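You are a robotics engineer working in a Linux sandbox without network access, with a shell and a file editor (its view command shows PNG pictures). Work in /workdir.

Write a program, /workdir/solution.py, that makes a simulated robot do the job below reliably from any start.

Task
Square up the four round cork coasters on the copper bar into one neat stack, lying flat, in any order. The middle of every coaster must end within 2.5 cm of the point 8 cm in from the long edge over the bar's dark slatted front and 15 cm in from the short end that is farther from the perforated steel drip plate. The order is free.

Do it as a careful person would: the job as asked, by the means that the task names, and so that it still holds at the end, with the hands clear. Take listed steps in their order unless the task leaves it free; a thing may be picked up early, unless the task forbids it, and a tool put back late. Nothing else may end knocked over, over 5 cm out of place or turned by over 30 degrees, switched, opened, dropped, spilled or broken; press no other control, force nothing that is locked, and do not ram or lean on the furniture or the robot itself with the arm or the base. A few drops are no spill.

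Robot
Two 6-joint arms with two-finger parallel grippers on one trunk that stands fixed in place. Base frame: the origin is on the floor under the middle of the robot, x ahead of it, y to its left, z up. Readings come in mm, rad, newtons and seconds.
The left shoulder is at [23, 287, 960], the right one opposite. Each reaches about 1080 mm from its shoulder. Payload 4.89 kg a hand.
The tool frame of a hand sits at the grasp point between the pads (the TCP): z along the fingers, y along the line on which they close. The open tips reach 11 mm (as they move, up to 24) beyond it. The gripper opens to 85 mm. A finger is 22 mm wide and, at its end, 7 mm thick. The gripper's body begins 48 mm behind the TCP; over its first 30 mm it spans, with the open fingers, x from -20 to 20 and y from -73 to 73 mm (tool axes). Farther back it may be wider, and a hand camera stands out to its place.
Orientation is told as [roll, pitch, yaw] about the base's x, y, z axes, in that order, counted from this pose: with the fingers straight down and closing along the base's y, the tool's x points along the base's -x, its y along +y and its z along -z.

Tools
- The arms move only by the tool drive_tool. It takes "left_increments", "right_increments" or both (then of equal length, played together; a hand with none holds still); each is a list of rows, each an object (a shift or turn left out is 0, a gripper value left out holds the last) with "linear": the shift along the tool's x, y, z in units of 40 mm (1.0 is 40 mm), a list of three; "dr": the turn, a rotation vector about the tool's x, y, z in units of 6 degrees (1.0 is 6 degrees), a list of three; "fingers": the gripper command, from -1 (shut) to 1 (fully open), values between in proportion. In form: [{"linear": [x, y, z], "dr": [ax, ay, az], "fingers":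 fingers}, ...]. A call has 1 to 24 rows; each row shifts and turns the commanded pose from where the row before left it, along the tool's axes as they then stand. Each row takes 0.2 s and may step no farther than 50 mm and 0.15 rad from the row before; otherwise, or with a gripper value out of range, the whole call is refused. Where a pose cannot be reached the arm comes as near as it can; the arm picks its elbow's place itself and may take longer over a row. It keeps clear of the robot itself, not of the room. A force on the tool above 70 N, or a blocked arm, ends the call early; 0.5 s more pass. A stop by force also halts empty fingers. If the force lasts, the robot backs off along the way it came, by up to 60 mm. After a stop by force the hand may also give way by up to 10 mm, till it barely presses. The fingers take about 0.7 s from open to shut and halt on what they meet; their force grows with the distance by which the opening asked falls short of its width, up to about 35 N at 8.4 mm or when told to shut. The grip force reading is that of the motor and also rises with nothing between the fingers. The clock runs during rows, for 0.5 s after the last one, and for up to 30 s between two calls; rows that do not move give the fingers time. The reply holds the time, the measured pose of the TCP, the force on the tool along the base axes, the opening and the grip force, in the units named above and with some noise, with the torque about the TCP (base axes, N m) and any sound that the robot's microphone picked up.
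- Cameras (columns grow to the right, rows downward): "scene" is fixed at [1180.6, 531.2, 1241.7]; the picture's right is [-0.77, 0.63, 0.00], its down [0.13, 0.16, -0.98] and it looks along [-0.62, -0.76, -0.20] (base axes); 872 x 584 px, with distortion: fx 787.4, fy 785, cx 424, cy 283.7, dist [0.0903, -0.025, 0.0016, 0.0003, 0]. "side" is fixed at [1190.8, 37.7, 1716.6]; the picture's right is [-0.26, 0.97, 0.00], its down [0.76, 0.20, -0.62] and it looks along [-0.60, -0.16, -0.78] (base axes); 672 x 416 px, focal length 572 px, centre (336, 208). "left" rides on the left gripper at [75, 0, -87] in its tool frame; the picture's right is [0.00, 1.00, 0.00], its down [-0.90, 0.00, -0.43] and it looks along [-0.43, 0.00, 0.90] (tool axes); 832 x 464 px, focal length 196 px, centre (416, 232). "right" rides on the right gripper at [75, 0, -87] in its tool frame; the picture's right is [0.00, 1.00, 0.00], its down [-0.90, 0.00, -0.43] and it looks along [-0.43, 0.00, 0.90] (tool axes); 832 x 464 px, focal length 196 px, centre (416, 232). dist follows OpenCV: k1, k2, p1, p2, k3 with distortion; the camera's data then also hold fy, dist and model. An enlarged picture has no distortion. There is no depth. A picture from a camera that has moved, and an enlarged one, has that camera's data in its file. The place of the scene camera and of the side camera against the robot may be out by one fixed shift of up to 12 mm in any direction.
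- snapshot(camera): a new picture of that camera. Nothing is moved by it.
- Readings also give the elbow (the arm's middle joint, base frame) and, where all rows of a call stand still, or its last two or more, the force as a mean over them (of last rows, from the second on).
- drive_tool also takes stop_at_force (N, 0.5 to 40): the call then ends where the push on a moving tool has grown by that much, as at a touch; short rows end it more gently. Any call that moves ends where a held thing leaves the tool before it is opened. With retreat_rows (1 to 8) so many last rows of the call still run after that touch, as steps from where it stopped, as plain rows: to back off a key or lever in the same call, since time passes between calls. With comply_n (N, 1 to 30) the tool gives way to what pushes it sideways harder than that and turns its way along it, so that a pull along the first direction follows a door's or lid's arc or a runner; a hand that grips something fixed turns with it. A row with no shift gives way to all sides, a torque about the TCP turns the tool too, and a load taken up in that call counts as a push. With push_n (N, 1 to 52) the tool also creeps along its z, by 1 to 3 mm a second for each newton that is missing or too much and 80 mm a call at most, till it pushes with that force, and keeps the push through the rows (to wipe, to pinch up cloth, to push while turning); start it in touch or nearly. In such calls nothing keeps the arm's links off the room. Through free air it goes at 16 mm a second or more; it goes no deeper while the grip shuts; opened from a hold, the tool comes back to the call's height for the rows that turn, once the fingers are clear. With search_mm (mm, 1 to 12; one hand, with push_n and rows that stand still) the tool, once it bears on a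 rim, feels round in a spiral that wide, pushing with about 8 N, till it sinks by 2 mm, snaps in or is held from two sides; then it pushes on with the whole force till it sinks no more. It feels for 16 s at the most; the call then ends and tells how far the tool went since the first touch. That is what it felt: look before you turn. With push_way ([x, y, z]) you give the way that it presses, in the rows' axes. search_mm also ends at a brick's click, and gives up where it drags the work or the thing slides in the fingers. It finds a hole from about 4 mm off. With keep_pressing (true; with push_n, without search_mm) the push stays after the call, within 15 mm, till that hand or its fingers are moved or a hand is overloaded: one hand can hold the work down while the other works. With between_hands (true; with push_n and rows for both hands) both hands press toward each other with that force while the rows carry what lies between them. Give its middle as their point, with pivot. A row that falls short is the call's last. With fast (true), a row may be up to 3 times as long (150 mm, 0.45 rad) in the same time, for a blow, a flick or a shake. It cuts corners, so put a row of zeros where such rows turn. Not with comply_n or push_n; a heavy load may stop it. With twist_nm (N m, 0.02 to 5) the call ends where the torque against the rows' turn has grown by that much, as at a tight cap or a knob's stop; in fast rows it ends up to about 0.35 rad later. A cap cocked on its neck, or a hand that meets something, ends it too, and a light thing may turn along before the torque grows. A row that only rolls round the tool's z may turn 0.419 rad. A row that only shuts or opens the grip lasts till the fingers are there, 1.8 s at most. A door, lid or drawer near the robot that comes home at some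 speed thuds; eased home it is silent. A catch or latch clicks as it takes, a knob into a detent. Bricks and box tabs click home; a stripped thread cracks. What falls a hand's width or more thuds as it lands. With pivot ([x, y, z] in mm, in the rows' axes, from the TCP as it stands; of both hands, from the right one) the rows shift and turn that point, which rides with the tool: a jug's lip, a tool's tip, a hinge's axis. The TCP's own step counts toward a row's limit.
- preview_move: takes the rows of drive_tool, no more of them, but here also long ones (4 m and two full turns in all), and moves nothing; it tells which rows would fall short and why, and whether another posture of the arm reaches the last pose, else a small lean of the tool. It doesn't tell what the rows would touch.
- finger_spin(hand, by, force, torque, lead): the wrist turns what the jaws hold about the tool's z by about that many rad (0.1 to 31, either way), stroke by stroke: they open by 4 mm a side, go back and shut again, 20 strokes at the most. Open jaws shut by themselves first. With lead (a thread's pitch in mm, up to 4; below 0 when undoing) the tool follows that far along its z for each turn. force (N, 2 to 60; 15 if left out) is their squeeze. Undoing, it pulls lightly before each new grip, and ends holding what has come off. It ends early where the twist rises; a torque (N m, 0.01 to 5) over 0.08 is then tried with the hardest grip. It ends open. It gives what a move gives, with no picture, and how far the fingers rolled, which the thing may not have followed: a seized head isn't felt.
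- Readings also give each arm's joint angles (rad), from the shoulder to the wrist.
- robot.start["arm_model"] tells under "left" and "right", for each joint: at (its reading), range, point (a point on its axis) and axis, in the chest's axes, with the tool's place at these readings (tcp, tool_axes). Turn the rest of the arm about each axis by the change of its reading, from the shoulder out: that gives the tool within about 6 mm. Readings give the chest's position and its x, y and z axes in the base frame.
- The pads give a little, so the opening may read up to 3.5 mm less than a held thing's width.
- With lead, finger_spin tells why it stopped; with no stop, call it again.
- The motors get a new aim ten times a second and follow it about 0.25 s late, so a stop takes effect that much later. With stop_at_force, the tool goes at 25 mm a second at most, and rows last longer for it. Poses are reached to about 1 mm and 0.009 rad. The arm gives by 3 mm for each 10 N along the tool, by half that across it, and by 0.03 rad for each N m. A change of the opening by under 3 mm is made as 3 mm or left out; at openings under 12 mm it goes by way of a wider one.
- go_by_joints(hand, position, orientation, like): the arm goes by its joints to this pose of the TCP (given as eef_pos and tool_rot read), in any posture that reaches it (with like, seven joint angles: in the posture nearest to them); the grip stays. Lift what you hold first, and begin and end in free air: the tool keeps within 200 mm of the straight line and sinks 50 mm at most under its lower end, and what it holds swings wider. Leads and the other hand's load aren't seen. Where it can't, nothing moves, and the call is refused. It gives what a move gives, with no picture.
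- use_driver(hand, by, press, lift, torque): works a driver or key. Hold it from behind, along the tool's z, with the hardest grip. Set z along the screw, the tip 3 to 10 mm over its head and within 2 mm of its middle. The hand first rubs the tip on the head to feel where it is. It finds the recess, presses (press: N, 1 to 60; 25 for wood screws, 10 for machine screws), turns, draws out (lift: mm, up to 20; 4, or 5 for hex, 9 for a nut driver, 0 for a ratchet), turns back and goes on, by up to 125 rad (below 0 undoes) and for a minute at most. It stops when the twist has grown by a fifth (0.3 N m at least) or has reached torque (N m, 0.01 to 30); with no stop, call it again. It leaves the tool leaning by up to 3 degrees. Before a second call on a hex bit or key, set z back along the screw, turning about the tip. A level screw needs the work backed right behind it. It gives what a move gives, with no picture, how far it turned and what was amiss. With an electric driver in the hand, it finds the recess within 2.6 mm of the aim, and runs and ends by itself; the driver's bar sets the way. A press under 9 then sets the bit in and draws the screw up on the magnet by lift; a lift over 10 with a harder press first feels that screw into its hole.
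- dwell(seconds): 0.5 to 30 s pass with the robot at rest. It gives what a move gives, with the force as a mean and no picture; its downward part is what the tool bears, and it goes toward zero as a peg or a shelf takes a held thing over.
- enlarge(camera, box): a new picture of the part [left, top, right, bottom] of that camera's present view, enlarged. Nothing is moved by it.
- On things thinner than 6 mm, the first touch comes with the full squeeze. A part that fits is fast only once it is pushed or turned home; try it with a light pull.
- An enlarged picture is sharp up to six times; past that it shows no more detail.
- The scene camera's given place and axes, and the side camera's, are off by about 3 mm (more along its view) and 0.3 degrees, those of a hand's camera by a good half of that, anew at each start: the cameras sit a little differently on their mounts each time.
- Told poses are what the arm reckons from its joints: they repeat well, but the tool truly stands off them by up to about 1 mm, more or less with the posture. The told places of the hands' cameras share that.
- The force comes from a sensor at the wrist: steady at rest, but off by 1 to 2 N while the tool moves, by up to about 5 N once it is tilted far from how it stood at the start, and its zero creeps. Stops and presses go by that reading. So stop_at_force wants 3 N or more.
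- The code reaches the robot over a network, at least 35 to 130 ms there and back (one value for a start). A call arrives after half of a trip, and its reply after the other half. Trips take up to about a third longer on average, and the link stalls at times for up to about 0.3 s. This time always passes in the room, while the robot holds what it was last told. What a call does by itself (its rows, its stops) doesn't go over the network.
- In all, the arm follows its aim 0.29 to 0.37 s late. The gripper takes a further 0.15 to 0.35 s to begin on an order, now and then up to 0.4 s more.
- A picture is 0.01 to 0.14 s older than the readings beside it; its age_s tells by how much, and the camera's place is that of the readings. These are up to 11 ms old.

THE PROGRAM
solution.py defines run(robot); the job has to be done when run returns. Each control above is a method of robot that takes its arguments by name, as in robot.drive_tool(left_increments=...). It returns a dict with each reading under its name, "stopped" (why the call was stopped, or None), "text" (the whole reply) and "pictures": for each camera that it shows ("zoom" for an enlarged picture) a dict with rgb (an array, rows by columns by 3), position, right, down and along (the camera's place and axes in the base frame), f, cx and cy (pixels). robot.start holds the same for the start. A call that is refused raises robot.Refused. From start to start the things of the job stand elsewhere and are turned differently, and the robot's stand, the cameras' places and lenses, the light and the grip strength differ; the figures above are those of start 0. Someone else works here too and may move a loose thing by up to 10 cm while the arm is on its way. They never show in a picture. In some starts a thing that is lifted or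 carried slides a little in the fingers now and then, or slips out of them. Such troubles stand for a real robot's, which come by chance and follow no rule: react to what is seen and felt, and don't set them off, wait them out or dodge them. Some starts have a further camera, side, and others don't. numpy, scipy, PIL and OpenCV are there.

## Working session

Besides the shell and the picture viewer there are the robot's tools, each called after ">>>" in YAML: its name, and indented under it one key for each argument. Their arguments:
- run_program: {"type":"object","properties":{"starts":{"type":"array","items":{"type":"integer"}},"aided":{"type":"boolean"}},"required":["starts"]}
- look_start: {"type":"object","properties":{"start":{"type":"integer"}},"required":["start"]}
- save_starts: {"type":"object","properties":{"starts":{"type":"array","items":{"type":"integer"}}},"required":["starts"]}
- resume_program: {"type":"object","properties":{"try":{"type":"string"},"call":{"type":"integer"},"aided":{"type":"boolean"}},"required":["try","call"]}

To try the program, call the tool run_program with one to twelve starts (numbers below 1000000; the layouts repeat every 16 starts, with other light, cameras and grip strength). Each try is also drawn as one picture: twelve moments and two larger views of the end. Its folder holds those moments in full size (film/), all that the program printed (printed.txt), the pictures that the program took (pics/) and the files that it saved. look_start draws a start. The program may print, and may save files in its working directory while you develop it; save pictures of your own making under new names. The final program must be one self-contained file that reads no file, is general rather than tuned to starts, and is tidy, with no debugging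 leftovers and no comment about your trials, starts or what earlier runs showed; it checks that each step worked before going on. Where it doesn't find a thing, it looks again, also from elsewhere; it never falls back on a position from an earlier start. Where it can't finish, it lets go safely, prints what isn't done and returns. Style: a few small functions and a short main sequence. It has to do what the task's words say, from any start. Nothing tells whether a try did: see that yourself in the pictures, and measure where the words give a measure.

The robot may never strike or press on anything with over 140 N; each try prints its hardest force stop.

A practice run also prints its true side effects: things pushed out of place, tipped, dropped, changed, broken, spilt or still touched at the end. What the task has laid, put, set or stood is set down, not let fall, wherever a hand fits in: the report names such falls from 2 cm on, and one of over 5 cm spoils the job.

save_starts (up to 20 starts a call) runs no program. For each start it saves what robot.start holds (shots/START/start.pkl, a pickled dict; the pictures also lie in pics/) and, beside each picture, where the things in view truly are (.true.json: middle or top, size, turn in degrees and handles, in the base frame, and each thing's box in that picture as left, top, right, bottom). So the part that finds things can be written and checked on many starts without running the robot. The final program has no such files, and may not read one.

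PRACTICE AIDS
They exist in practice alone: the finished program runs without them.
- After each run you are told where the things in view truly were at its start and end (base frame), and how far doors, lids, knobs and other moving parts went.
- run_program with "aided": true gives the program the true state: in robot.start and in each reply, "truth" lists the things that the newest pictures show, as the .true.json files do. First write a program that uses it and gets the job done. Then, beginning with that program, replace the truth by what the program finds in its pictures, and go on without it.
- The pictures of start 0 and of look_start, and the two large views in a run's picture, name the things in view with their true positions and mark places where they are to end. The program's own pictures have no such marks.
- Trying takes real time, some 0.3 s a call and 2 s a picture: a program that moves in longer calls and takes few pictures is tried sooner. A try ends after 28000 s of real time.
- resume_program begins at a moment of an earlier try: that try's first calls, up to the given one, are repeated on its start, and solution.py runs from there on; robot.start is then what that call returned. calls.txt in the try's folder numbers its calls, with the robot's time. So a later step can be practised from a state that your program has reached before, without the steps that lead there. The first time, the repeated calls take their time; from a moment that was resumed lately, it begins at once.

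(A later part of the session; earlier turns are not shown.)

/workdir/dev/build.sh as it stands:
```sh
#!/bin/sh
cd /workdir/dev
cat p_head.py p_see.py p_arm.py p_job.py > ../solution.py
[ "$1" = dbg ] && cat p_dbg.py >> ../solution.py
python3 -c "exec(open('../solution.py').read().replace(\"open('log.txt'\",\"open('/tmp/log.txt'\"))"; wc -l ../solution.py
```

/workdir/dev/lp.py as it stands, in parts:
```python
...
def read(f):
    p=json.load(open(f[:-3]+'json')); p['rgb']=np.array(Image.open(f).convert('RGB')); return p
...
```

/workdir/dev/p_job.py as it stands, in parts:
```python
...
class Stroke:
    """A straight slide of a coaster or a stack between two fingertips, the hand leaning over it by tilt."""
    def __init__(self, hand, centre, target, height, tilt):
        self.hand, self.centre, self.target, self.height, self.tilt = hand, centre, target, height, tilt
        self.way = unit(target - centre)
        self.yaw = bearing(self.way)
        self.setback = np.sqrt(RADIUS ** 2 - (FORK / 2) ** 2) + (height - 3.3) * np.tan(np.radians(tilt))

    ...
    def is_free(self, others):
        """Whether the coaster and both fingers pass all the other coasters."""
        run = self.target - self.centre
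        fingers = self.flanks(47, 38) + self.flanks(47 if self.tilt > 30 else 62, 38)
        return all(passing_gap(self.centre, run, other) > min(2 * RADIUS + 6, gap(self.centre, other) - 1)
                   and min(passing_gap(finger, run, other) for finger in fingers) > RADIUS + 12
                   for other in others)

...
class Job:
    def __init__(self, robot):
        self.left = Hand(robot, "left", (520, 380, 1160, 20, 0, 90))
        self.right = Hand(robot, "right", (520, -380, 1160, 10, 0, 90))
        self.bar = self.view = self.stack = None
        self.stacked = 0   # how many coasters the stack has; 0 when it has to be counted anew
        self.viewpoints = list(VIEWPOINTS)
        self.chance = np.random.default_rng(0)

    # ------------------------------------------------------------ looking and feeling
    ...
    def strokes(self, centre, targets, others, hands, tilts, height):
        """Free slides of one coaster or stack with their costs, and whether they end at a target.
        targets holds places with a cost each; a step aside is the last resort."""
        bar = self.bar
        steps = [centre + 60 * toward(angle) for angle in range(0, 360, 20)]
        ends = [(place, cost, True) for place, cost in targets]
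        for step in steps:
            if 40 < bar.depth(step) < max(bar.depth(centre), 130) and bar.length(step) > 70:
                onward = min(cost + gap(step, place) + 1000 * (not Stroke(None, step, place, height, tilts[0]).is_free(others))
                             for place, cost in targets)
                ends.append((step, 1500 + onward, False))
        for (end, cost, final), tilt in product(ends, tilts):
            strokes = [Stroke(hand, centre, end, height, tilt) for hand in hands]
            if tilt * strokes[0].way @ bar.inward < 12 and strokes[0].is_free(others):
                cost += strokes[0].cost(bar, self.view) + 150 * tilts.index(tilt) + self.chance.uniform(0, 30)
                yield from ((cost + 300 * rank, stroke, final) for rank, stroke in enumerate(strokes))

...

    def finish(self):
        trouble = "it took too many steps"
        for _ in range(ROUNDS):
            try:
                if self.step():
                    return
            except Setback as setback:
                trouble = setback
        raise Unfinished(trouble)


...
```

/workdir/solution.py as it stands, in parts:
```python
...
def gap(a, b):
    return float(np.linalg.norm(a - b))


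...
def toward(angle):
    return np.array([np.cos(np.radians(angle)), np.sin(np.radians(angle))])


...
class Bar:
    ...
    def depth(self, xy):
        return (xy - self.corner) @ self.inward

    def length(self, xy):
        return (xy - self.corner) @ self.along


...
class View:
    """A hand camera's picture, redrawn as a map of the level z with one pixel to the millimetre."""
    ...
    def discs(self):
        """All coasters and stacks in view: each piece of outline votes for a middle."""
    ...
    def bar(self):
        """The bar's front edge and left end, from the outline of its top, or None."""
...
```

```bash
cd /workdir && grep -E "^(>|!|#|= survey|= feel|= bar)|snap right|OUTOF|preview" runs/013_start32/log.txt | grep -v "step(" | cut -c1-165 | tail -n +14 | head -100
```

```text
  32 snap right [(847.0, 38.0, 948.0, 0), (739.0, -172.0, 947.0, 0), (786.0, -310.0, 947.0, 0), (880.0, -160.0, 947.0, 0)]
= survey(.) [[ 787.1 -310.6], [ 881.  -161.1], [ 739.2 -171.5]]
> slide_stack(., [[ 787.1 -310.6], [ 881.  -161.1], [ 739.2 -171.5]])
> slide(., Stroke(left [849.  38.]->[728. 147.] tilt45 yaw138), 9.0)
  53 snap right [(725.0, 151.0, 948.0, 0), (739.0, -172.0, 947.0, 0), (786.0, -310.0, 947.0, 0), (880.0, -160.0, 947.0, 0)]
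= survey(.) [[ 881.  -160.9], [ 787.1 -310.5], [ 738.9 -171.1]]
> slide(., Stroke(right [ 739. -171.]->[698. -92.] tilt45 yaw117))
  58 snap right [(725.0, 151.0, 948.0, 0), (739.0, -172.0, 947.0, 0), (786.0, -310.0, 947.0, 0), (880.0, -160.0, 947.0, 0)]
  63 snap right [(725.0, 151.0, 948.0, 0), (739.0, -172.0, 947.0, 0), (786.0, -310.0, 947.0, 0), (880.0, -160.0, 947.0, 0)]
  65 snap right [(725.0, 151.0, 948.0, 0), (718.0, -132.0, 947.0, 0), (786.0, -310.0, 947.0, 0), (880.0, -160.0, 947.0, 0)]
  71 snap right [(725.0, 151.0, 948.0, 0), (699.0, -92.0, 947.0, 0), (786.0, -310.0, 947.0, 0), (880.0, -160.0, 947.0, 0)]
= survey(.) [[ 786.8 -310.4], [ 880.8 -160.8], [702.5 -93.9]]
> transfer(., [702.5 -93.9])
  79 snap right [(725.0, 151.0, 948.0, 0), (698.0, -92.0, 948.0, 0), (786.0, -310.0, 947.0, 0), (880.0, -160.0, 947.0, 0)]
# FAULT ('at', 150) source 246.65743937060262
> put_back(., 391.6)
! transfer(., [702.5 -93.9]) Setback injected
  89 snap right [(725.0, 151.0, 948.0, 0), (699.0, 5.0, 947.0, 0), (786.0, -310.0, 947.0, 0), (880.0, -160.0, 947.0, 0)]
= survey(.) [[ 880.8 -160.5], [ 786.3 -309.9], [699.4   4.9]]
> transfer(., [699.4   4.9])
  97 snap right [(725.0, 151.0, 948.0, 0), (699.0, 5.0, 948.0, 0), (786.0, -310.0, 947.0, 0), (880.0, -160.0, 947.0, 0)]
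# FAULT ('at', 62) source 147.11479066014914
> put_back(., 292.8)
! transfer(., [699.4   4.9]) Setback injected
  109 snap right [(725.0, 151.0, 948.0, 0), (695.0, 90.0, 952.0, 5), (786.0, -310.0, 947.0, 0), (880.0, -160.0, 947.0, 0)]
= survey(.) [[ 881.2 -160.1], [ 786.1 -310.6], [695.7  93.9]]
> transfer(., [695.7  93.9])
  117 snap right [(725.0, 151.0, 948.0, 0), (696.0, 89.0, 954.0, 0), (786.0, -310.0, 947.0, 0), (880.0, -160.0, 947.0, 0)]
  122 snap right [(725.0, 151.0, 948.0, 0), (695.0, 146.0, 959.0, 0), (786.0, -310.0, 947.0, 0), (880.0, -160.0, 947.0, 0)]
  132 snap right [(728.0, 151.0, 948.0, 0), (726.0, 153.0, 953.0, 0), (786.0, -310.0, 947.0, 0), (880.0, -160.0, 947.0, 0)]
= feel(., [727.6 156.7], 21.2) 10.9
= survey(.) [[ 881.2 -160.2], [ 786.1 -310.5]]
> slide(., Stroke(right [ 786. -310.]->[ 698. -191.] tilt45 yaw127))
  145 snap right [(728.0, 151.0, 948.0, 0), (726.0, 153.0, 953.0, 0), (786.0, -310.0, 947.0, 0), (880.0, -160.0, 947.0, 0)]
  150 snap right [(728.0, 151.0, 948.0, 0), (726.0, 153.0, 953.0, 0), (786.0, -310.0, 947.0, 0), (880.0, -160.0, 947.0, 0)]
  152 snap right [(728.0, 151.0, 948.0, 0), (726.0, 153.0, 953.0, 0), (742.0, -251.0, 947.0, 0), (880.0, -160.0, 947.0, 0)]
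  158 snap right [(728.0, 151.0, 948.0, 0), (726.0, 153.0, 953.0, 0), (698.0, -191.0, 947.0, 0), (880.0, -160.0, 947.0, 0)]
= survey(.) [[ 881.2 -160. ], [ 699.1 -192. ]]
> transfer(., [ 699.1 -192. ])
  166 snap right [(728.0, 151.0, 948.0, 0), (726.0, 153.0, 953.0, 0), (698.0, -192.0, 949.0, 0), (880.0, -160.0, 947.0, 0)]
# FAULT ('at', 25) source 345.7220635080419
> put_back(., 489.7)
! transfer(., [ 699.1 -192. ]) Setback injected
  178 snap right [(728.0, 151.0, 948.0, 0), (726.0, 153.0, 953.0, 0), (700.0, 129.0, 958.0, 0), (880.0, -160.0, 947.0, 0)]
= feel(., [731.1 157. ], 21.2) 15.8
= survey(.) [[ 880.9 -160.6], [700.2 138.4]]
> transfer(., [700.2 138.4])
  196 snap right [(728.0, 151.0, 948.0, 0), (726.0, 153.0, 953.0, 0), (700.0, 129.0, 960.0, 0), (880.0, -160.0, 947.0, 0)]
  201 snap right [(728.0, 151.0, 948.0, 0), (726.0, 153.0, 953.0, 0), (696.0, 143.0, 965.0, 0), (880.0, -160.0, 947.0, 0)]
  211 snap right [(728.0, 151.0, 948.0, 0), (726.0, 153.0, 953.0, 0), (727.0, 153.0, 958.0, 0), (880.0, -160.0, 947.0, 0)]
= feel(., [728.6 158.4], 21.2) 16.1
= survey(.) [[ 880.9 -160.4]]
  221 preview right hand would fall short: row 8, 9, 10, 11, 12, 13, 14, 15, 16, 17, 18, 19, 20, 21, 22, 23, 24 (row 8: joint 6 at its end (1 is at the shoulder); s
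> slide(., Stroke(right [ 881. -160.]->[ 698. -161.] tilt45 yaw180))
  225 snap right [(728.0, 151.0, 948.0, 0), (727.0, 153.0, 953.0, 0), (727.0, 153.0, 958.0, 0), (880.0, -160.0, 947.0, 0)]
  230 snap right [(728.0, 151.0, 948.0, 0), (727.0, 153.0, 953.0, 0), (727.0, 153.0, 958.0, 0), (880.0, -160.0, 947.0, 0)]
  232 snap right [(728.0, 151.0, 948.0, 0), (727.0, 153.0, 953.0, 0), (727.0, 153.0, 958.0, 0), (819.0, -161.0, 947.0, 0)]
  234 snap right [(728.0, 151.0, 948.0, 0), (727.0, 153.0, 953.0, 0), (727.0, 153.0, 958.0, 0), (759.0, -160.0, 947.0, 0)]
  240 snap right [(728.0, 151.0, 948.0, 0), (727.0, 153.0, 953.0, 0), (727.0, 153.0, 958.0, 0), (698.0, -161.0, 947.0, 0)]
= survey(.) [[ 703.7 -159.3]]
> transfer(., [ 703.7 -159.3])
  248 snap right [(728.0, 151.0, 948.0, 0), (727.0, 153.0, 953.0, 0), (727.0, 153.0, 958.0, 0), (698.0, -161.0, 949.0, 1)]
# FAULT ('at', 45) source 313.3872971018043
> put_back(., 457.0)
! transfer(., [ 703.7 -159.3]) Setback injected
  260 snap right [(728.0, 151.0, 948.0, 0), (727.0, 153.0, 953.0, 0), (727.0, 153.0, 958.0, 0), (697.0, 107.0, 961.0, 18)]
= feel(., [729.5 162.5], 21.2) 16.0
= survey(.) [[698.2 112.3]]
> transfer(., [698.2 112.3])
  278 snap right [(728.0, 151.0, 948.0, 0), (727.0, 153.0, 953.0, 0), (727.0, 153.0, 958.0, 0), (695.0, 104.0, 965.0, 0)]
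# FAULT ('at', 85) source 42.85735405301233
> put_back(., 185.3)
! transfer(., [698.2 112.3]) Setback injected
  290 snap right [(728.0, 151.0, 948.0, 0), (727.0, 153.0, 953.0, 0), (727.0, 153.0, 958.0, 0), (691.0, 99.0, 959.0, 16)]
= feel(., [728.8 154.6], 21.2) 16.1
= survey(.) [[693.  102.5]]
> transfer(., [693.  102.5])
  306 snap right [(728.0, 151.0, 948.0, 0), (727.0, 153.0, 953.0, 0), (727.0, 153.0, 958.0, 0), (691.0, 98.0, 965.0, 0)]
  311 snap right [(728.0, 151.0, 948.0, 0), (727.0, 153.0, 953.0, 0), (727.0, 153.0, 958.0, 0), (697.0, 151.0, 970.0, 0)]
  321 snap right [(728.0, 151.0, 948.0, 0), (727.0, 153.0, 953.0, 0), (728.0, 152.0, 958.0, 0), (729.0, 151.0, 963.0, 0)]
= feel(., [730.  154.8], 21.2) 20.6
= survey(.) []
> slide_stack(., [])
> slide(., Stroke(left [729. 153.]->[761. 147.] tilt0 yaw-10), 11.2)
  343 snap right [(763.0, 148.0, 948.0, 0), (761.0, 149.0, 953.0, 0), (763.0, 148.0, 958.0, 0), (763.0, 147.0, 963.0, 0)]
= feel(., [765.4 151.4], 21.2) 20.6
= survey(.) []
```

```bash
cd /workdir/dev && python3 - <<'E'
s=open('p_job.py').read()
def rep(old,new,n=1):
    global s
    assert s.count(old)==n,(old,s.count(old))
    s=s.replace(old,new)
rep('self.setback','self.trail',2)
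rep('''        bar = self.bar
        steps = [centre + 60 * toward(angle) for angle in range(0, 360, 20)]
        ends = [(place, cost, True) for place, cost in targets]
        for step in steps:
            if 40 < bar.depth(step) < max(bar.depth(centre), 130) and bar.length(step) > 70:
                onward = min(cost + gap(step, place) + 1000 * (not Stroke(None, step, place, height, tilts[0]).is_free(others))
                             for place, cost in targets)
                ends.append((step, 1500 + onward, False))
''','''        bar, ends = self.bar, [(place, cost, True) for place, cost in targets]
        for aside in (centre + 60 * toward(angle) for angle in range(0, 360, 20)):
            if 40 < bar.depth(aside) < max(bar.depth(centre), 130) and bar.length(aside) > 70:
                onward = [(cost + gap(aside, place), Stroke(hands[0], aside, place, height, tilts[0]))
                          for place, cost in targets]
                rest = min(cost + 1000 * (not stroke.is_free(others)) for cost, stroke in onward)
                ends.append((aside, 1500 + rest, False))
''')
rep('''        self.chance = np.random.default_rng(0)
''','''        self.chance = np.random.default_rng(0)   # breaks ties, so that a failed slide is tried another way
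''')
rep('''    def finish(self):
        trouble''','''    def finish(self):
        """Take steps until the stack is seen and felt to be whole, neat and at its place."""
        trouble''')
open('p_job.py','w').write(s)
E
./build.sh && awk 'length>120{print FILENAME": "FNR": "length}' ../solution.py; python3 -m pyflakes ../solution.py 2>&1 | head; sed -n '/^class Job/,$p' ../solution.py | sed -n 1,105p
```

```text
652 ../solution.py
python3.13: No module named pyflakes
class Job:
    def __init__(self, robot):
        self.left = Hand(robot, "left", (520, 380, 1160, 20, 0, 90))
        self.right = Hand(robot, "right", (520, -380, 1160, 10, 0, 90))
        self.bar = self.view = self.stack = None
        self.stacked = 0   # how many coasters the stack has; 0 when it has to be counted anew
        self.viewpoints = list(VIEWPOINTS)
        self.chance = np.random.default_rng(0)   # breaks ties, so that a failed slide is tried another way

    # ------------------------------------------------------------ looking and feeling

    def watch(self):
        """Hold the right hand's camera over the front edge, looking down from the present viewpoint."""
        bar, (y, heading) = self.bar, self.viewpoints[0]
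        x, z = (bar.place(25, bar.corner[1] - y)[0], bar.z + 310) if bar else (660, 1300)
        self.left.park()
        self.right.drive(posed(CAMERA, (x, y), z, 20 * toward(heading), heading + 180), opening=FORK)

    def change_viewpoint(self):
        self.viewpoints.append(self.viewpoints.pop(0))

    def pictures(self):
        """Pictures of the bar from one viewpoint after another."""
        for _ in VIEWPOINTS:
            self.watch()
            yield self.right.picture()
            self.change_viewpoint()

    def overviews(self):
        return (View(picture, self.bar.z) for picture in self.pictures())

    def coasters(self, view):
        return [disc for disc in view.discs()
                if -20 < self.bar.depth(disc.centre) < 400 and -20 < self.bar.length(disc.centre) < 1200]

    def feel(self, xy, highest):
        """The height over the bar of what lies at xy. The left hand ends above it."""
        pose = posed(SHUT_TIPS, xy, self.bar.z, (0, 0), 0)
        self.right.park()
        self.left.move(drawn_back(pose, 130), opening=20)
        height = self.left.touch_down(pose, highest + 6, 18)
        self.left.move(drawn_back(pose, 130))
        if height is None:
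            raise Setback("the bar's top was not felt")
        return height

    def find_bar(self):
        """Find the bar roughly, feel its height at a bare spot, then measure it from above."""
        self.right.park()
        for picture in self.pictures():
            z = View(picture, picture["position"][2] - 350).level_by_size()
            view = z and View(picture, z)
            self.bar = view and view.bar()
            if self.bar:
                break
        else:
            raise Unfinished("the bar was not found")
        middles = [disc.centre for disc in self.coasters(view)]
        spots = [self.bar.place(45, length) for length in range(75, 300, 25)]
        self.bar.z += self.feel(max(spots, key=lambda spot: min([gap(spot, xy) for xy in middles] + [130])), 10)
        close_up = View(self.left.picture(), self.bar.z).bar()
        self.bar = next(filter(None, (view.bar() for view in self.overviews())), None)
        if not self.bar:
            raise Unfinished("the bar's corner was not found")
        if close_up and abs(self.bar.length(close_up.corner)) < 15:   # the nearer view has the end best
            self.bar.corner = self.bar.place(0, self.bar.length(close_up.corner))

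    def inspect(self, centre):
        """Count the stack's coasters by its height, and see from above how it lies."""
        top = self.feel(centre, COUNT * THICKNESS)
        stack = View(self.left.picture(), self.bar.z).stack_near(centre, top)
        if stack.bulge > NEAT:   # glare can pass for cork, but it moves with the camera
            self.left.move(self.left.pose + (0, 45, 20, 0, 0, 0))
            again = View(self.left.picture(), self.bar.z).stack_near(centre, top)
            stack = min(stack, again, key=lambda disc: disc.bulge)
        self.stack, self.stacked = stack, int(round(top / THICKNESS))

    def survey(self):
        """Bring the stack up to date and give the middles of the loose coasters."""
        loose = []
        for self.view in self.overviews():
            discs = self.coasters(self.view)
            if not discs:
                continue
            foot = min(discs, key=lambda disc: gap(disc.centre, self.bar.place(*GOAL)))
            loose = [disc.centre for disc in discs if disc is not foot
                     and (gap(disc.centre, foot.centre) > 42 or self.overhangs(disc.centre))]
            if len(loose) == COUNT - 1:
                self.stack, self.stacked = foot._replace(bulge=0.0), 1
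            elif (not self.stacked or len(loose) + self.stacked != COUNT
                  or gap(foot.centre, self.stack.centre) > 12 + self.stacked * THICKNESS):
                self.inspect(foot.centre)
                self.stacked = max(1, self.stacked - sum(gap(xy, foot.centre) < RADIUS + 8 for xy in loose))
            if len(loose) + self.stacked == COUNT:
                return loose
        if not loose:
            raise Unfinished("not all four of them were found")
        return loose

    def overhangs(self, xy):
        return self.bar.depth(xy) < EDGE_DEPTH + 9

    # ------------------------------------------------------------ sliding

    def strokes(self, centre, targets, others, hands, tilts, height):
```

>>> run_program:
  starts: [100]

```text
start 100: the program ran to its end; ended at 359 s after 226 calls; force stops 0; side effects: none; picture: runs/014_start100/film.png
truly, at the start (base frame, mm): coaster middle [786.0, 47.0, 948.0], turned 83.0 degrees; copper bar top top [1010.0, -575.0, 945.0], turned -90.0 degrees; cork coaster middle [770.0, -110.0, 947.0], turned -90.0 degrees; cork coaster middle [798.0, -250.0, 947.0], turned -42.0 degrees; cork coaster middle [880.0, -110.0, 947.0], turned -90.0 degrees
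truly, at the end (base frame, mm): coaster middle [762.0, 197.0, 948.0], turned 80.0 degrees; copper bar top top [1010.0, -575.0, 945.0], turned -90.0 degrees; cork coaster middle [761.0, 199.0, 953.0], turned -86.0 degrees; cork coaster middle [759.0, 197.0, 958.0], turned -47.0 degrees; cork coaster middle [760.0, 196.0, 963.0], turned -94.0 degrees
truly, parts that move: kitchen scale tare button slides from 0 (shut) to 2 (open) mm: -0 at the start, -0 to -0 on the way, -0 at the end
```

>>> run_program:
  starts: [101,102,103,104,105,106,107,108,109,110,111,112]

```text
start 101: the program ran to its end; ended at 364 s after 221 calls; force stops 0; side effects: none; picture: runs/015_start101/film.png
truly, at the start (base frame, mm): coaster middle [790.0, 171.0, 948.0], turned -177.0 degrees; copper bar top top [1010.0, -525.0, 945.0], turned -90.0 degrees; cork coaster middle [744.0, -14.0, 947.0], turned 174.0 degrees; cork coaster middle [770.0, -190.0, 947.0], turned -90.0 degrees; cork coaster middle [880.0, -60.0, 947.0], turned -90.0 degrees
truly, at the end (base frame, mm): coaster middle [763.0, 248.0, 948.0], turned -169.0 degrees; copper bar top top [1010.0, -525.0, 945.0], turned -90.0 degrees; cork coaster middle [761.0, 249.0, 953.0], turned 174.0 degrees; cork coaster middle [761.0, 248.0, 958.0], turned -79.0 degrees; cork coaster middle [761.0, 248.0, 963.0], turned -90.0 degrees
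truly, parts that move: kitchen scale tare button slides from 0 (shut) to 2 (open) mm: -0 at the start, -0 to -0 on the way, -0 at the end

start 102: the program ran to its end; ended at 341 s after 210 calls; force stops 0; side effects: none; picture: runs/015_start102/film.png
truly, at the start (base frame, mm): coaster middle [870.0, 20.0, 948.0], turned -90.0 degrees; copper bar top top [1110.0, -575.0, 945.0], turned -90.0 degrees; cork coaster middle [863.0, -113.0, 947.0], turned 170.0 degrees; cork coaster middle [888.0, -267.0, 947.0], turned -6.0 degrees; cork coaster middle [995.0, -81.0, 947.0], turned -177.0 degrees
truly, at the end (base frame, mm): coaster middle [863.0, 195.0, 948.0], turned -95.0 degrees; copper bar top top [1110.0, -575.0, 945.0], turned -90.0 degrees; cork coaster middle [861.0, 194.0, 953.0], turned 169.0 degrees; cork coaster middle [862.0, 195.0, 958.0], turned 2.0 degrees; cork coaster middle [860.0, 195.0, 963.0], turned -176.0 degrees

start 103: the program ran to its end; ended at 349 s after 210 calls; force stops 0; side effects: none; picture: runs/015_start103/film.png
truly, at the start (base frame, mm): coaster middle [837.0, 54.0, 948.0], turned 94.0 degrees; copper bar top top [1060.0, -575.0, 945.0], turned -90.0 degrees; cork coaster middle [820.0, -110.0, 947.0], turned -90.0 degrees; cork coaster middle [829.0, -320.0, 947.0], turned 158.0 degrees; cork coaster middle [956.0, -92.0, 947.0], turned -5.0 degrees
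truly, at the end (base frame, mm): coaster middle [814.0, 197.0, 948.0], turned 92.0 degrees; copper bar top top [1060.0, -575.0, 945.0], turned -90.0 degrees; cork coaster middle [811.0, 198.0, 953.0], turned -98.0 degrees; cork coaster middle [811.0, 197.0, 958.0], turned 153.0 degrees; cork coaster middle [811.0, 197.0, 963.0], turned -1.0 degrees

start 104: the program ran to its end; ended at 334 s after 209 calls; force stops 0; side effects: none; picture: runs/015_start104/film.png
truly, at the start (base frame, mm): coaster middle [822.0, 95.0, 948.0], turned 112.0 degrees; copper bar top top [1060.0, -575.0, 945.0], turned -90.0 degrees; cork coaster middle [791.0, -114.0, 947.0], turned 140.0 degrees; cork coaster middle [844.0, -282.0, 947.0], turned 163.0 degrees; cork coaster middle [930.0, -110.0, 947.0], turned -90.0 degrees
truly, at the end (base frame, mm): coaster middle [812.0, 198.0, 948.0], turned 112.0 degrees; copper bar top top [1060.0, -575.0, 945.0], turned -90.0 degrees; cork coaster middle [810.0, 199.0, 953.0], turned 144.0 degrees; cork coaster middle [809.0, 198.0, 958.0], turned 171.0 degrees; cork coaster middle [810.0, 197.0, 963.0], turned -90.0 degrees
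truly, parts that move: kitchen scale tare button slides from 0 (shut) to 2 (open) mm: -0 at the start, -0 to -0 on the way, -0 at the end

start 105: the program ran to its end; ended at 360 s after 225 calls; force stops 0; side effects: none; picture: runs/015_start105/film.png
truly, at the start (base frame, mm): coaster middle [839.0, 68.0, 948.0], turned 137.0 degrees; copper bar top top [1060.0, -575.0, 945.0], turned -90.0 degrees; cork coaster middle [793.0, -82.0, 947.0], turned 116.0 degrees; cork coaster middle [840.0, -255.0, 947.0], turned -125.0 degrees; cork coaster middle [930.0, -110.0, 947.0], turned -90.0 degrees
truly, at the end (base frame, mm): coaster middle [813.0, 197.0, 948.0], turned 136.0 degrees; copper bar top top [1060.0, -575.0, 945.0], turned -90.0 degrees; cork coaster middle [812.0, 197.0, 953.0], turned 118.0 degrees; cork coaster middle [813.0, 197.0, 958.0], turned -127.0 degrees; cork coaster middle [812.0, 197.0, 963.0], turned -98.0 degrees
truly, parts that move: kitchen scale tare button slides from 0 (shut) to 2 (open) mm: -0 at the start, -0 to -0 on the way, -0 at the end

start 106: the program ran to its end; ended at 351 s after 222 calls; force stops 0; side effects: none; picture: runs/015_start106/film.png
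truly, at the start (base frame, mm): coaster middle [751.0, 117.0, 948.0], turned -13.0 degrees; copper bar top top [1010.0, -525.0, 945.0], turned -90.0 degrees; cork coaster middle [741.0, -32.0, 947.0], turned -23.0 degrees; cork coaster middle [800.0, -213.0, 947.0], turned 72.0 degrees; cork coaster middle [880.0, -60.0, 947.0], turned -90.0 degrees
truly, at the end (base frame, mm): coaster middle [762.0, 250.0, 948.0], turned -15.0 degrees; copper bar top top [1010.0, -525.0, 945.0], turned -90.0 degrees; cork coaster middle [760.0, 250.0, 953.0], turned -24.0 degrees; cork coaster middle [760.0, 250.0, 958.0], turned 80.0 degrees; cork coaster middle [760.0, 251.0, 963.0], turned -88.0 degrees
truly, parts that move: kitchen scale tare button slides from 0 (shut) to 2 (open) mm: -0 at the start, -0 to -0 on the way, -0 at the end

start 107: the program ran to its end; ended at 335 s after 209 calls; force stops 0; side effects: none; picture: runs/015_start107/film.png
truly, at the start (base frame, mm): coaster middle [773.0, 54.0, 948.0], turned -49.0 degrees; copper bar top top [1010.0, -575.0, 945.0], turned -90.0 degrees; cork coaster middle [770.0, -110.0, 947.0], turned -90.0 degrees; cork coaster middle [762.0, -270.0, 947.0], turned 150.0 degrees; cork coaster middle [880.0, -110.0, 947.0], turned -90.0 degrees; cinnamon stick middle [970.0, -230.0, 954.0], turned -93.0 degrees
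truly, at the end (base frame, mm): coaster middle [762.0, 197.0, 948.0], turned -52.0 degrees; copper bar top top [1010.0, -575.0, 945.0], turned -90.0 degrees; cork coaster middle [761.0, 198.0, 953.0], turned -83.0 degrees; cork coaster middle [761.0, 197.0, 958.0], turned 152.0 degrees; cork coaster middle [761.0, 196.0, 963.0], turned -96.0 degrees

start 108: the program ran to its end; ended at 388 s after 225 calls; force stops 0; side effects: none; picture: runs/015_start108/film.png
truly, at the start (base frame, mm): coaster middle [850.0, -13.0, 948.0], turned 35.0 degrees; copper bar top top [1060.0, -625.0, 945.0], turned -90.0 degrees; cork coaster middle [820.0, -160.0, 947.0], turned -90.0 degrees; cork coaster middle [850.0, -377.0, 947.0], turned -98.0 degrees; cork coaster middle [930.0, -160.0, 947.0], turned -90.0 degrees
truly, at the end (base frame, mm): coaster middle [814.0, 147.0, 948.0], turned 29.0 degrees; copper bar top top [1060.0, -625.0, 945.0], turned -90.0 degrees; cork coaster middle [813.0, 149.0, 953.0], turned -87.0 degrees; cork coaster middle [813.0, 145.0, 958.0], turned -101.0 degrees; cork coaster middle [813.0, 144.0, 963.0], turned -97.0 degrees

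start 109: the program ran to its end; ended at 332 s after 212 calls; force stops 0; side effects: none; picture: runs/015_start109/film.png
truly, at the start (base frame, mm): coaster middle [817.0, 66.0, 948.0], turned 151.0 degrees; cork coaster middle [820.0, -110.0, 947.0], turned -90.0 degrees; cork coaster middle [865.0, -239.0, 947.0], turned -147.0 degrees; cork coaster middle [930.0, -110.0, 947.0], turned -90.0 degrees
truly, at the end (base frame, mm): coaster middle [810.0, 193.0, 948.0], turned 153.0 degrees; copper bar top top [1060.0, -575.0, 945.0], turned -90.0 degrees; cork coaster middle [808.0, 194.0, 953.0], turned -83.0 degrees; cork coaster middle [808.0, 193.0, 958.0], turned -135.0 degrees; cork coaster middle [807.0, 194.0, 963.0], turned -87.0 degrees

start 110: the program ran to its end; ended at 339 s after 210 calls; force stops 0; side effects: none; picture: runs/015_start110/film.png
truly, at the start (base frame, mm): coaster middle [769.0, 66.0, 948.0], turned -44.0 degrees; copper bar top top [1010.0, -575.0, 945.0], turned -90.0 degrees; cork coaster middle [770.0, -110.0, 947.0], turned -90.0 degrees; cork coaster middle [758.0, -267.0, 947.0], turned 20.0 degrees; cork coaster middle [880.0, -110.0, 947.0], turned -90.0 degrees; cinnamon stick middle [970.0, -230.0, 954.0], turned -93.0 degrees; bar spoon middle [1010.0, -125.0, 1106.0], turned -90.0 degrees; cinnamon stick middle [985.0, -230.0, 954.0], turned -90.0 degrees; garnish dish middle [985.0, -230.0, 956.0], turned -90.0 degrees
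truly, at the end (base frame, mm): coaster middle [760.0, 199.0, 948.0], turned -45.0 degrees; copper bar top top [1010.0, -575.0, 945.0], turned -90.0 degrees; cork coaster middle [758.0, 200.0, 953.0], turned -83.0 degrees; cork coaster middle [759.0, 199.0, 958.0], turned 26.0 degrees; cork coaster middle [758.0, 197.0, 963.0], turned -89.0 degrees
truly, parts that move: kitchen scale tare button slides from 0 (shut) to 2 (open) mm: -0 at the start, -0 to -0 on the way, -0 at the end

start 111: the program ran to its end; ended at 328 s after 205 calls; force stops 0; side effects: none; picture: runs/015_start111/film.png
truly, at the start (base frame, mm): coaster middle [762.0, 0.0, 948.0], turned -103.0 degrees; copper bar top top [1010.0, -625.0, 945.0], turned -90.0 degrees; cork coaster middle [742.0, -168.0, 947.0], turned -100.0 degrees; cork coaster middle [761.0, -345.0, 947.0], turned -126.0 degrees; cork coaster middle [867.0, -160.0, 947.0], turned -95.0 degrees
truly, at the end (base frame, mm): coaster middle [762.0, 150.0, 948.0], turned -97.0 degrees; copper bar top top [1010.0, -625.0, 945.0], turned -90.0 degrees; cork coaster middle [760.0, 150.0, 953.0], turned -99.0 degrees; cork coaster middle [762.0, 147.0, 958.0], turned -134.0 degrees; cork coaster middle [762.0, 147.0, 963.0], turned -93.0 degrees

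start 112: the program ran to its end; ended at 361 s after 223 calls; force stops 0; side effects: none; picture: runs/015_start112/film.png
truly, at the start (base frame, mm): coaster middle [750.0, 18.0, 948.0], turned 65.0 degrees; copper bar top top [1010.0, -625.0, 945.0], turned -90.0 degrees; cork coaster middle [739.0, -172.0, 947.0], turned 3.0 degrees; cork coaster middle [786.0, -310.0, 947.0], turned -65.0 degrees; cork coaster middle [880.0, -160.0, 947.0], turned -90.0 degrees
truly, at the end (base frame, mm): coaster middle [758.0, 150.0, 948.0], turned 66.0 degrees; copper bar top top [1010.0, -625.0, 945.0], turned -90.0 degrees; cork coaster middle [756.0, 150.0, 953.0], turned 9.0 degrees; cork coaster middle [756.0, 149.0, 958.0], turned -63.0 degrees; cork coaster middle [757.0, 148.0, 963.0], turned -91.0 degrees
```

View /workdir/runs/015_start108/film.png

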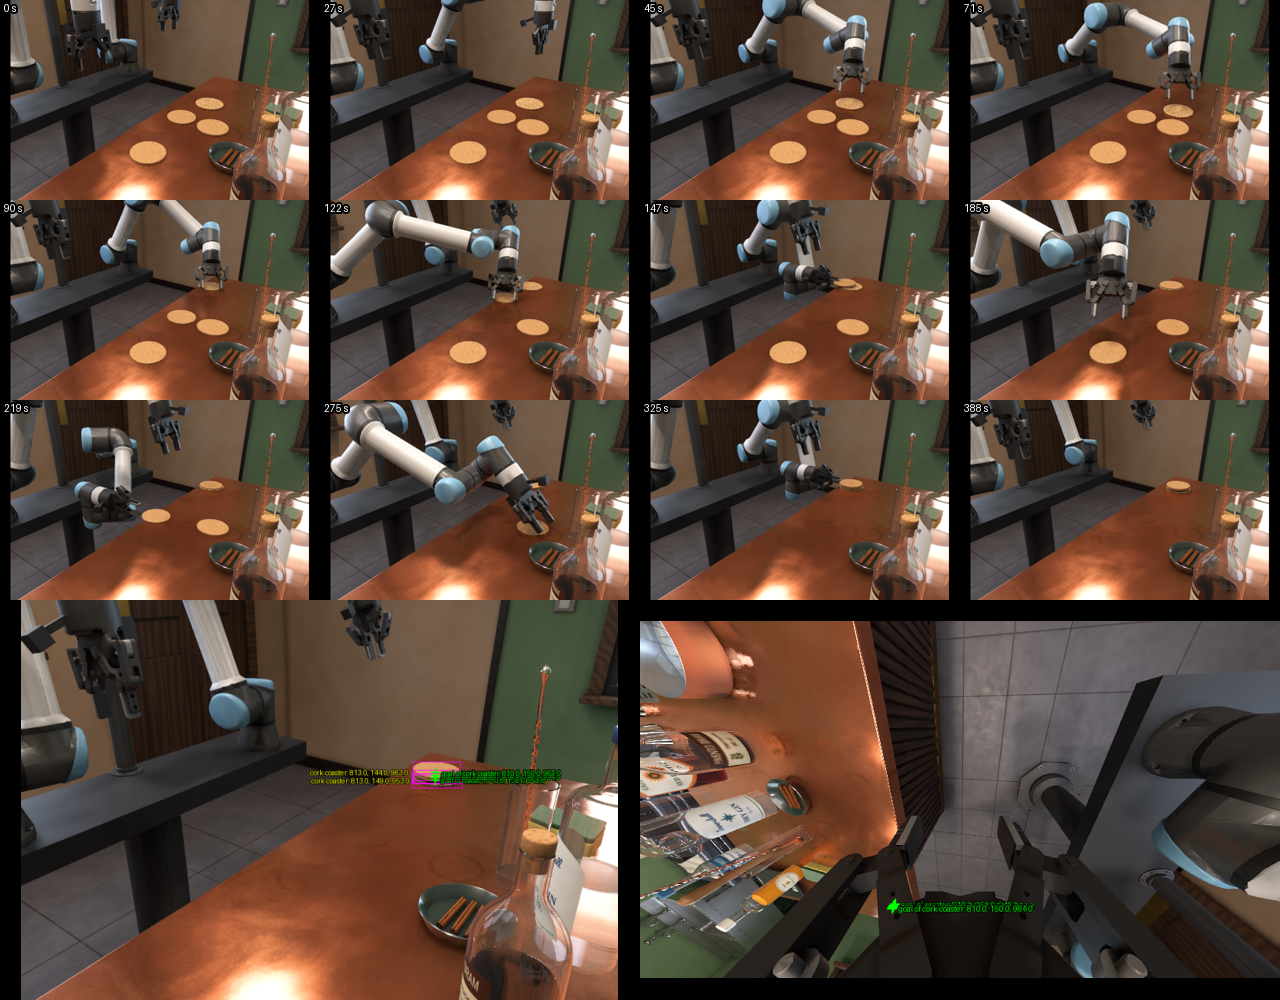

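```bash
cd /workdir; wc -c runs/015_*/printed.txt | tail -3; sed -n 20,45p runs/015_start108/calls.txt | cut -c1-200; grep -il -E "slip|left the|thud" runs/01[45]_*/calls.txt
```

```text
0 runs/015_start111/printed.txt
0 runs/015_start112/printed.txt
0 total
20 43.6 s drive_tool
21 43.7 s snapshot
22 45.0 s drive_tool
23 47.5 s drive_tool
24 49.8 s drive_tool
25 51.0 s drive_tool
26 52.2 s drive_tool
27 53.6 s drive_tool
28 57.4 s drive_tool
29 61.0 s drive_tool
30 61.2 s snapshot
31 64.9 s drive_tool
32 65.0 s preview_move
33 65.2 s preview_move
34 69.3 s drive_tool
35 69.5 s snapshot
36 70.8 s drive_tool
37 73.2 s drive_tool
38 76.3 s drive_tool
39 77.3 s drive_tool
40 77.5 s snapshot
41 81.8 s drive_tool
42 82.0 s snapshot
43 85.9 s drive_tool
44 86.1 s snapshot
45 90.1 s drive_tool
```

>>> run_program:
  starts: [113,114,115,2001,2002,2003,3014,40022,51239,777776,123457,900013]

```text
start 113: the program ran to its end; ended at 329 s after 210 calls; force stops 0; side effects: none; picture: runs/016_start113/film.png
truly, at the start (base frame, mm): coaster middle [820.0, 20.0, 948.0], turned -90.0 degrees; copper bar top top [1060.0, -575.0, 945.0], turned -90.0 degrees; cork coaster middle [814.0, -102.0, 947.0], turned -93.0 degrees; cork coaster middle [834.0, -262.0, 947.0], turned 179.0 degrees; cork coaster middle [932.0, -69.0, 947.0], turned -179.0 degrees
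truly, at the end (base frame, mm): coaster middle [810.0, 197.0, 948.0], turned -94.0 degrees; copper bar top top [1060.0, -575.0, 945.0], turned -90.0 degrees; cork coaster middle [809.0, 198.0, 953.0], turned -92.0 degrees; cork coaster middle [809.0, 198.0, 958.0], turned -174.0 degrees; cork coaster middle [808.0, 197.0, 963.0], turned -179.0 degrees

start 114: the program ran to its end; ended at 343 s after 212 calls; force stops 0; side effects: none; picture: runs/016_start114/film.png
truly, at the start (base frame, mm): coaster middle [799.0, 71.0, 948.0], turned -122.0 degrees; copper bar top top [1010.0, -525.0, 945.0], turned -90.0 degrees; cork coaster middle [770.0, -60.0, 947.0], turned -90.0 degrees; cork coaster middle [802.0, -306.0, 947.0], turned 54.0 degrees; cork coaster middle [880.0, -60.0, 947.0], turned -90.0 degrees
truly, at the end (base frame, mm): coaster middle [762.0, 248.0, 948.0], turned -121.0 degrees; copper bar top top [1010.0, -525.0, 945.0], turned -90.0 degrees; cork coaster middle [760.0, 249.0, 953.0], turned -80.0 degrees; cork coaster middle [760.0, 248.0, 958.0], turned 50.0 degrees; cork coaster middle [759.0, 249.0, 963.0], turned -89.0 degrees
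truly, parts that move: kitchen scale tare button slides from 0 (shut) to 2 (open) mm: -0 at the start, -0 to -0 on the way, -0 at the end

start 115: the program ran to its end; ended at 328 s after 207 calls; force stops 0; side effects: none; picture: runs/016_start115/film.png
truly, at the start (base frame, mm): coaster middle [845.0, 71.0, 948.0], turned -171.0 degrees; copper bar top top [1060.0, -575.0, 945.0], turned -90.0 degrees; cork coaster middle [820.0, -110.0, 947.0], turned -90.0 degrees; cork coaster middle [815.0, -265.0, 947.0], turned -51.0 degrees; cork coaster middle [930.0, -110.0, 947.0], turned -90.0 degrees
truly, at the end (base frame, mm): coaster middle [813.0, 197.0, 948.0], turned -173.0 degrees; copper bar top top [1060.0, -575.0, 945.0], turned -90.0 degrees; cork coaster middle [811.0, 197.0, 953.0], turned -82.0 degrees; cork coaster middle [811.0, 196.0, 958.0], turned -47.0 degrees; cork coaster middle [811.0, 196.0, 963.0], turned -96.0 degrees
truly, parts that move: kitchen scale tare button slides from 0 (shut) to 2 (open) mm: -0 at the start, -0 to -0 on the way, -0 at the end

start 2001: the program ran to its end; ended at 334 s after 209 calls; force stops 0; side effects: none; picture: runs/016_start2001/film.png
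truly, at the start (base frame, mm): coaster middle [820.0, 20.0, 948.0], turned -90.0 degrees; copper bar top top [1060.0, -575.0, 945.0], turned -90.0 degrees; cork coaster middle [814.0, -102.0, 947.0], turned -93.0 degrees; cork coaster middle [834.0, -262.0, 947.0], turned 179.0 degrees; cork coaster middle [932.0, -69.0, 947.0], turned -179.0 degrees
truly, at the end (base frame, mm): coaster middle [813.0, 198.0, 948.0], turned -95.0 degrees; copper bar top top [1060.0, -575.0, 945.0], turned -90.0 degrees; cork coaster middle [812.0, 199.0, 953.0], turned -90.0 degrees; cork coaster middle [812.0, 197.0, 958.0], turned -174.0 degrees; cork coaster middle [811.0, 197.0, 963.0], turned 177.0 degrees

start 2002: the program ran to its end; ended at 366 s after 213 calls; force stops 0; side effects: none; picture: runs/016_start2002/film.png
truly, at the start (base frame, mm): coaster middle [799.0, 71.0, 948.0], turned -122.0 degrees; copper bar top top [1010.0, -525.0, 945.0], turned -90.0 degrees; cork coaster middle [770.0, -60.0, 947.0], turned -90.0 degrees; cork coaster middle [802.0, -306.0, 947.0], turned 54.0 degrees; cork coaster middle [880.0, -60.0, 947.0], turned -90.0 degrees
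truly, at the end (base frame, mm): coaster middle [760.0, 249.0, 948.0], turned -122.0 degrees; copper bar top top [1010.0, -525.0, 945.0], turned -90.0 degrees; cork coaster middle [759.0, 250.0, 953.0], turned -82.0 degrees; cork coaster middle [759.0, 248.0, 958.0], turned 48.0 degrees; cork coaster middle [760.0, 248.0, 963.0], turned -91.0 degrees
truly, parts that move: kitchen scale tare button slides from 0 (shut) to 2 (open) mm: -0 at the start, -0 to -0 on the way, -0 at the end

start 2003: the program ran to its end; ended at 331 s after 207 calls; force stops 0; side effects: none; picture: runs/016_start2003/film.png
truly, at the start (base frame, mm): coaster middle [845.0, 71.0, 948.0], turned -171.0 degrees; copper bar top top [1060.0, -575.0, 945.0], turned -90.0 degrees; cork coaster middle [820.0, -110.0, 947.0], turned -90.0 degrees; cork coaster middle [815.0, -265.0, 947.0], turned -51.0 degrees; cork coaster middle [930.0, -110.0, 947.0], turned -90.0 degrees
truly, at the end (base frame, mm): coaster middle [812.0, 194.0, 948.0], turned -172.0 degrees; copper bar top top [1060.0, -575.0, 945.0], turned -90.0 degrees; cork coaster middle [811.0, 196.0, 953.0], turned -83.0 degrees; cork coaster middle [811.0, 197.0, 958.0], turned -47.0 degrees; cork coaster middle [811.0, 193.0, 963.0], turned -92.0 degrees
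truly, parts that move: kitchen scale tare button slides from 0 (shut) to 2 (open) mm: -0 at the start, -0 to -0 on the way, -0 at the end

start 3014: the program ran to its end; ended at 341 s after 209 calls; force stops 0; side effects: none; picture: runs/016_start3014/film.png
truly, at the start (base frame, mm): coaster middle [870.0, 20.0, 948.0], turned -90.0 degrees; copper bar top top [1110.0, -575.0, 945.0], turned -90.0 degrees; cork coaster middle [863.0, -113.0, 947.0], turned 170.0 degrees; cork coaster middle [888.0, -267.0, 947.0], turned -6.0 degrees; cork coaster middle [995.0, -81.0, 947.0], turned -177.0 degrees
truly, at the end (base frame, mm): coaster middle [863.0, 195.0, 948.0], turned -95.0 degrees; copper bar top top [1110.0, -575.0, 945.0], turned -90.0 degrees; cork coaster middle [861.0, 196.0, 953.0], turned 169.0 degrees; cork coaster middle [862.0, 195.0, 958.0], turned -2.0 degrees; cork coaster middle [861.0, 194.0, 963.0], turned 169.0 degrees

start 40022: the program ran to its end; ended at 350 s after 211 calls; force stops 0; side effects: none; picture: runs/016_start40022/film.png
truly, at the start (base frame, mm): coaster middle [870.0, 20.0, 948.0], turned -90.0 degrees; cork coaster middle [863.0, -113.0, 947.0], turned 170.0 degrees; cork coaster middle [888.0, -267.0, 947.0], turned -6.0 degrees; cork coaster middle [995.0, -81.0, 947.0], turned -177.0 degrees
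truly, at the end (base frame, mm): coaster middle [862.0, 194.0, 948.0], turned -95.0 degrees; copper bar top top [1110.0, -575.0, 945.0], turned -90.0 degrees; cork coaster middle [861.0, 195.0, 953.0], turned 173.0 degrees; cork coaster middle [861.0, 192.0, 958.0], turned -8.0 degrees; cork coaster middle [860.0, 195.0, 963.0], turned -179.0 degrees

start 51239: the program ran to its end; ended at 375 s after 223 calls; force stops 0; side effects: none; picture: runs/016_start51239/film.png
truly, at the start (base frame, mm): coaster middle [837.0, 54.0, 948.0], turned 94.0 degrees; copper bar top top [1060.0, -575.0, 945.0], turned -90.0 degrees; cork coaster middle [820.0, -110.0, 947.0], turned -90.0 degrees; cork coaster middle [829.0, -320.0, 947.0], turned 158.0 degrees; cork coaster middle [956.0, -92.0, 947.0], turned -5.0 degrees
truly, at the end (base frame, mm): coaster middle [811.0, 200.0, 948.0], turned 91.0 degrees; copper bar top top [1060.0, -575.0, 945.0], turned -90.0 degrees; cork coaster middle [809.0, 201.0, 953.0], turned -90.0 degrees; cork coaster middle [809.0, 201.0, 958.0], turned 164.0 degrees; cork coaster middle [809.0, 199.0, 963.0], turned -6.0 degrees
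truly, parts that move: kitchen scale tare button slides from 0 (shut) to 2 (open) mm: -0 at the start, -0 to -0 on the way, -0 at the end

start 777776: the program ran to its end; ended at 349 s after 210 calls; force stops 0; side effects: none; picture: runs/016_start777776/film.png
truly, at the start (base frame, mm): coaster middle [750.0, 18.0, 948.0], turned 65.0 degrees; copper bar top top [1010.0, -625.0, 945.0], turned -90.0 degrees; cork coaster middle [739.0, -172.0, 947.0], turned 3.0 degrees; cork coaster middle [786.0, -310.0, 947.0], turned -65.0 degrees; cork coaster middle [880.0, -160.0, 947.0], turned -90.0 degrees
truly, at the end (base frame, mm): coaster middle [761.0, 149.0, 948.0], turned 64.0 degrees; copper bar top top [1010.0, -625.0, 945.0], turned -90.0 degrees; cork coaster middle [759.0, 149.0, 953.0], turned 5.0 degrees; cork coaster middle [759.0, 149.0, 958.0], turned -62.0 degrees; cork coaster middle [759.0, 148.0, 963.0], turned -89.0 degrees

start 123457: the program ran to its end; ended at 331 s after 210 calls; force stops 0; side effects: none; picture: runs/016_start123457/film.png
truly, at the start (base frame, mm): coaster middle [820.0, 20.0, 948.0], turned -90.0 degrees; copper bar top top [1060.0, -575.0, 945.0], turned -90.0 degrees; cork coaster middle [814.0, -102.0, 947.0], turned -93.0 degrees; cork coaster middle [834.0, -262.0, 947.0], turned 179.0 degrees; cork coaster middle [932.0, -69.0, 947.0], turned -179.0 degrees
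truly, at the end (base frame, mm): coaster middle [816.0, 198.0, 948.0], turned -95.0 degrees; copper bar top top [1060.0, -575.0, 945.0], turned -90.0 degrees; cork coaster middle [814.0, 198.0, 953.0], turned -85.0 degrees; cork coaster middle [815.0, 197.0, 958.0], turned 179.0 degrees; cork coaster middle [815.0, 197.0, 963.0], turned -179.0 degrees
truly, parts that move: kitchen scale tare button slides from 0 (shut) to 2 (open) mm: -0 at the start, -0 to -0 on the way, -0 at the end

start 900013: the program ran to its end; ended at 361 s after 212 calls; force stops 0; side effects: none; picture: runs/016_start900013/film.png
truly, at the start (base frame, mm): coaster middle [817.0, 66.0, 948.0], turned 151.0 degrees; copper bar top top [1060.0, -575.0, 945.0], turned -90.0 degrees; cork coaster middle [820.0, -110.0, 947.0], turned -90.0 degrees; cork coaster middle [865.0, -239.0, 947.0], turned -147.0 degrees; cork coaster middle [930.0, -110.0, 947.0], turned -90.0 degrees
truly, at the end (base frame, mm): coaster middle [813.0, 196.0, 948.0], turned 151.0 degrees; copper bar top top [1060.0, -575.0, 945.0], turned -90.0 degrees; cork coaster middle [811.0, 197.0, 953.0], turned -82.0 degrees; cork coaster middle [811.0, 195.0, 958.0], turned -152.0 degrees; cork coaster middle [812.0, 196.0, 963.0], turned -86.0 degrees
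```

```bash
cd /workdir && cmp solution.py runs/016_start113/solution.py && echo same; grep -n -i -E "open\(|truth|_LOG|pickle|debug|trial" solution.py; grep -n "print(" solution.py; cat runs/01[456]_*/printed.txt | wc -c
cat > /tmp/c.py <<'E'
exec(open('/workdir/dev/lp.py').read())
for d in ['014_start100','015_start101','015_start105','015_start106','015_start108','015_start112','016_start51239','015_start107']:
    F=sorted((f for f in glob.glob(f'/workdir/runs/{d}/pics/*_right.png') if '/000_' not in f),key=lambda f:int(f.split('/')[-1].split('_')[0]))
    prev=None; out=[]
    for f in F:
        p=read(f)
        if not 1245<p['position'][2]<1270: continue
        D=[c.centre for c in View(p,945).discs() if 650<c.centre[0]<1150 and -800<c.centre[1]<420]
        if prev is not None:
            new=[c for c in D if min(gap(c,q) for q in prev)>15]; gone=[q for q in prev if min(gap(c,q) for c in D)>15]
            if len(new)==1 and len(gone)==1: out.append(f"{np.round(gone[0]).astype(int).tolist()}->{np.round(new[0]).astype(int).tolist()}")
        prev=D
    print(d,' '.join(out))
E
python3 /tmp/c.py
```

```text
same
650:        print(f"The coasters are not stacked at their place: {trouble}.")
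0
014_start100 [786, 49]->[724, 205] [770, -109]->[780, -48] [780, -48]->[697, 50] [698, 51]->[692, 218] [799, -251]->[697, -55] [697, -55]->[689, 219] [881, -110]->[698, -105] [726, 211]->[762, 207]
015_start101 [790, 175]->[802, 99] [802, 99]->[726, 256] [744, -13]->[699, 43] [699, 44]->[694, 270] [770, -188]->[698, -112] [700, -113]->[696, 273] [880, -58]->[699, -53] [700, -53]->[692, 277] [728, 265]->[764, 261]
015_start105 [840, 69]->[778, 204] [794, -82]->[750, 9] [749, 9]->[747, 215] [841, -256]->[750, -113] [749, -113]->[750, 220] [931, -110]->[887, -70] [887, -70]->[751, 68] [783, 211]->[816, 207]
015_start106 [751, 118]->[796, 193] [796, 193]->[723, 254] [741, -33]->[698, 30] [698, 30]->[692, 268] [800, -214]->[702, -100] [702, -101]->[690, 272] [881, -61]->[697, -62] [698, -62]->[692, 282] [726, 274]->[763, 271]
015_start108 [850, -14]->[898, -50] [898, -50]->[777, 148] [818, -159]->[751, -19] [750, -19]->[749, 155] [849, -375]->[749, -202] [749, -203]->[750, 158] [929, -161]->[750, -155] [750, -155]->[748, 163] [782, 152]->[816, 148]
015_start112 [745, 17]->[766, -35] [766, -35]->[718, 151] [734, -172]->[692, -104] [696, -103]->[684, 157] [782, -310]->[689, -141] [689, -142]->[691, 168] [875, -161]->[687, -161] [687, -161]->[688, 171] [719, 157]->[754, 154]
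016_start51239 [836, 54]->[905, 107] [905, 107]->[773, 204] [819, -111]->[744, -62] [744, -62]->[742, 218] [828, -324]->[743, -225] [743, -226]->[743, 222] [955, -93]->[745, -93] [775, 210]->[812, 209]
015_start107 [773, 55]->[724, 203] [769, -110]->[696, 48] [697, 49]->[693, 216] [761, -271]->[697, -214] [700, -214]->[695, 218] [880, -110]->[697, -104] [698, -104]->[692, 223] [728, 210]->[763, 207]
```

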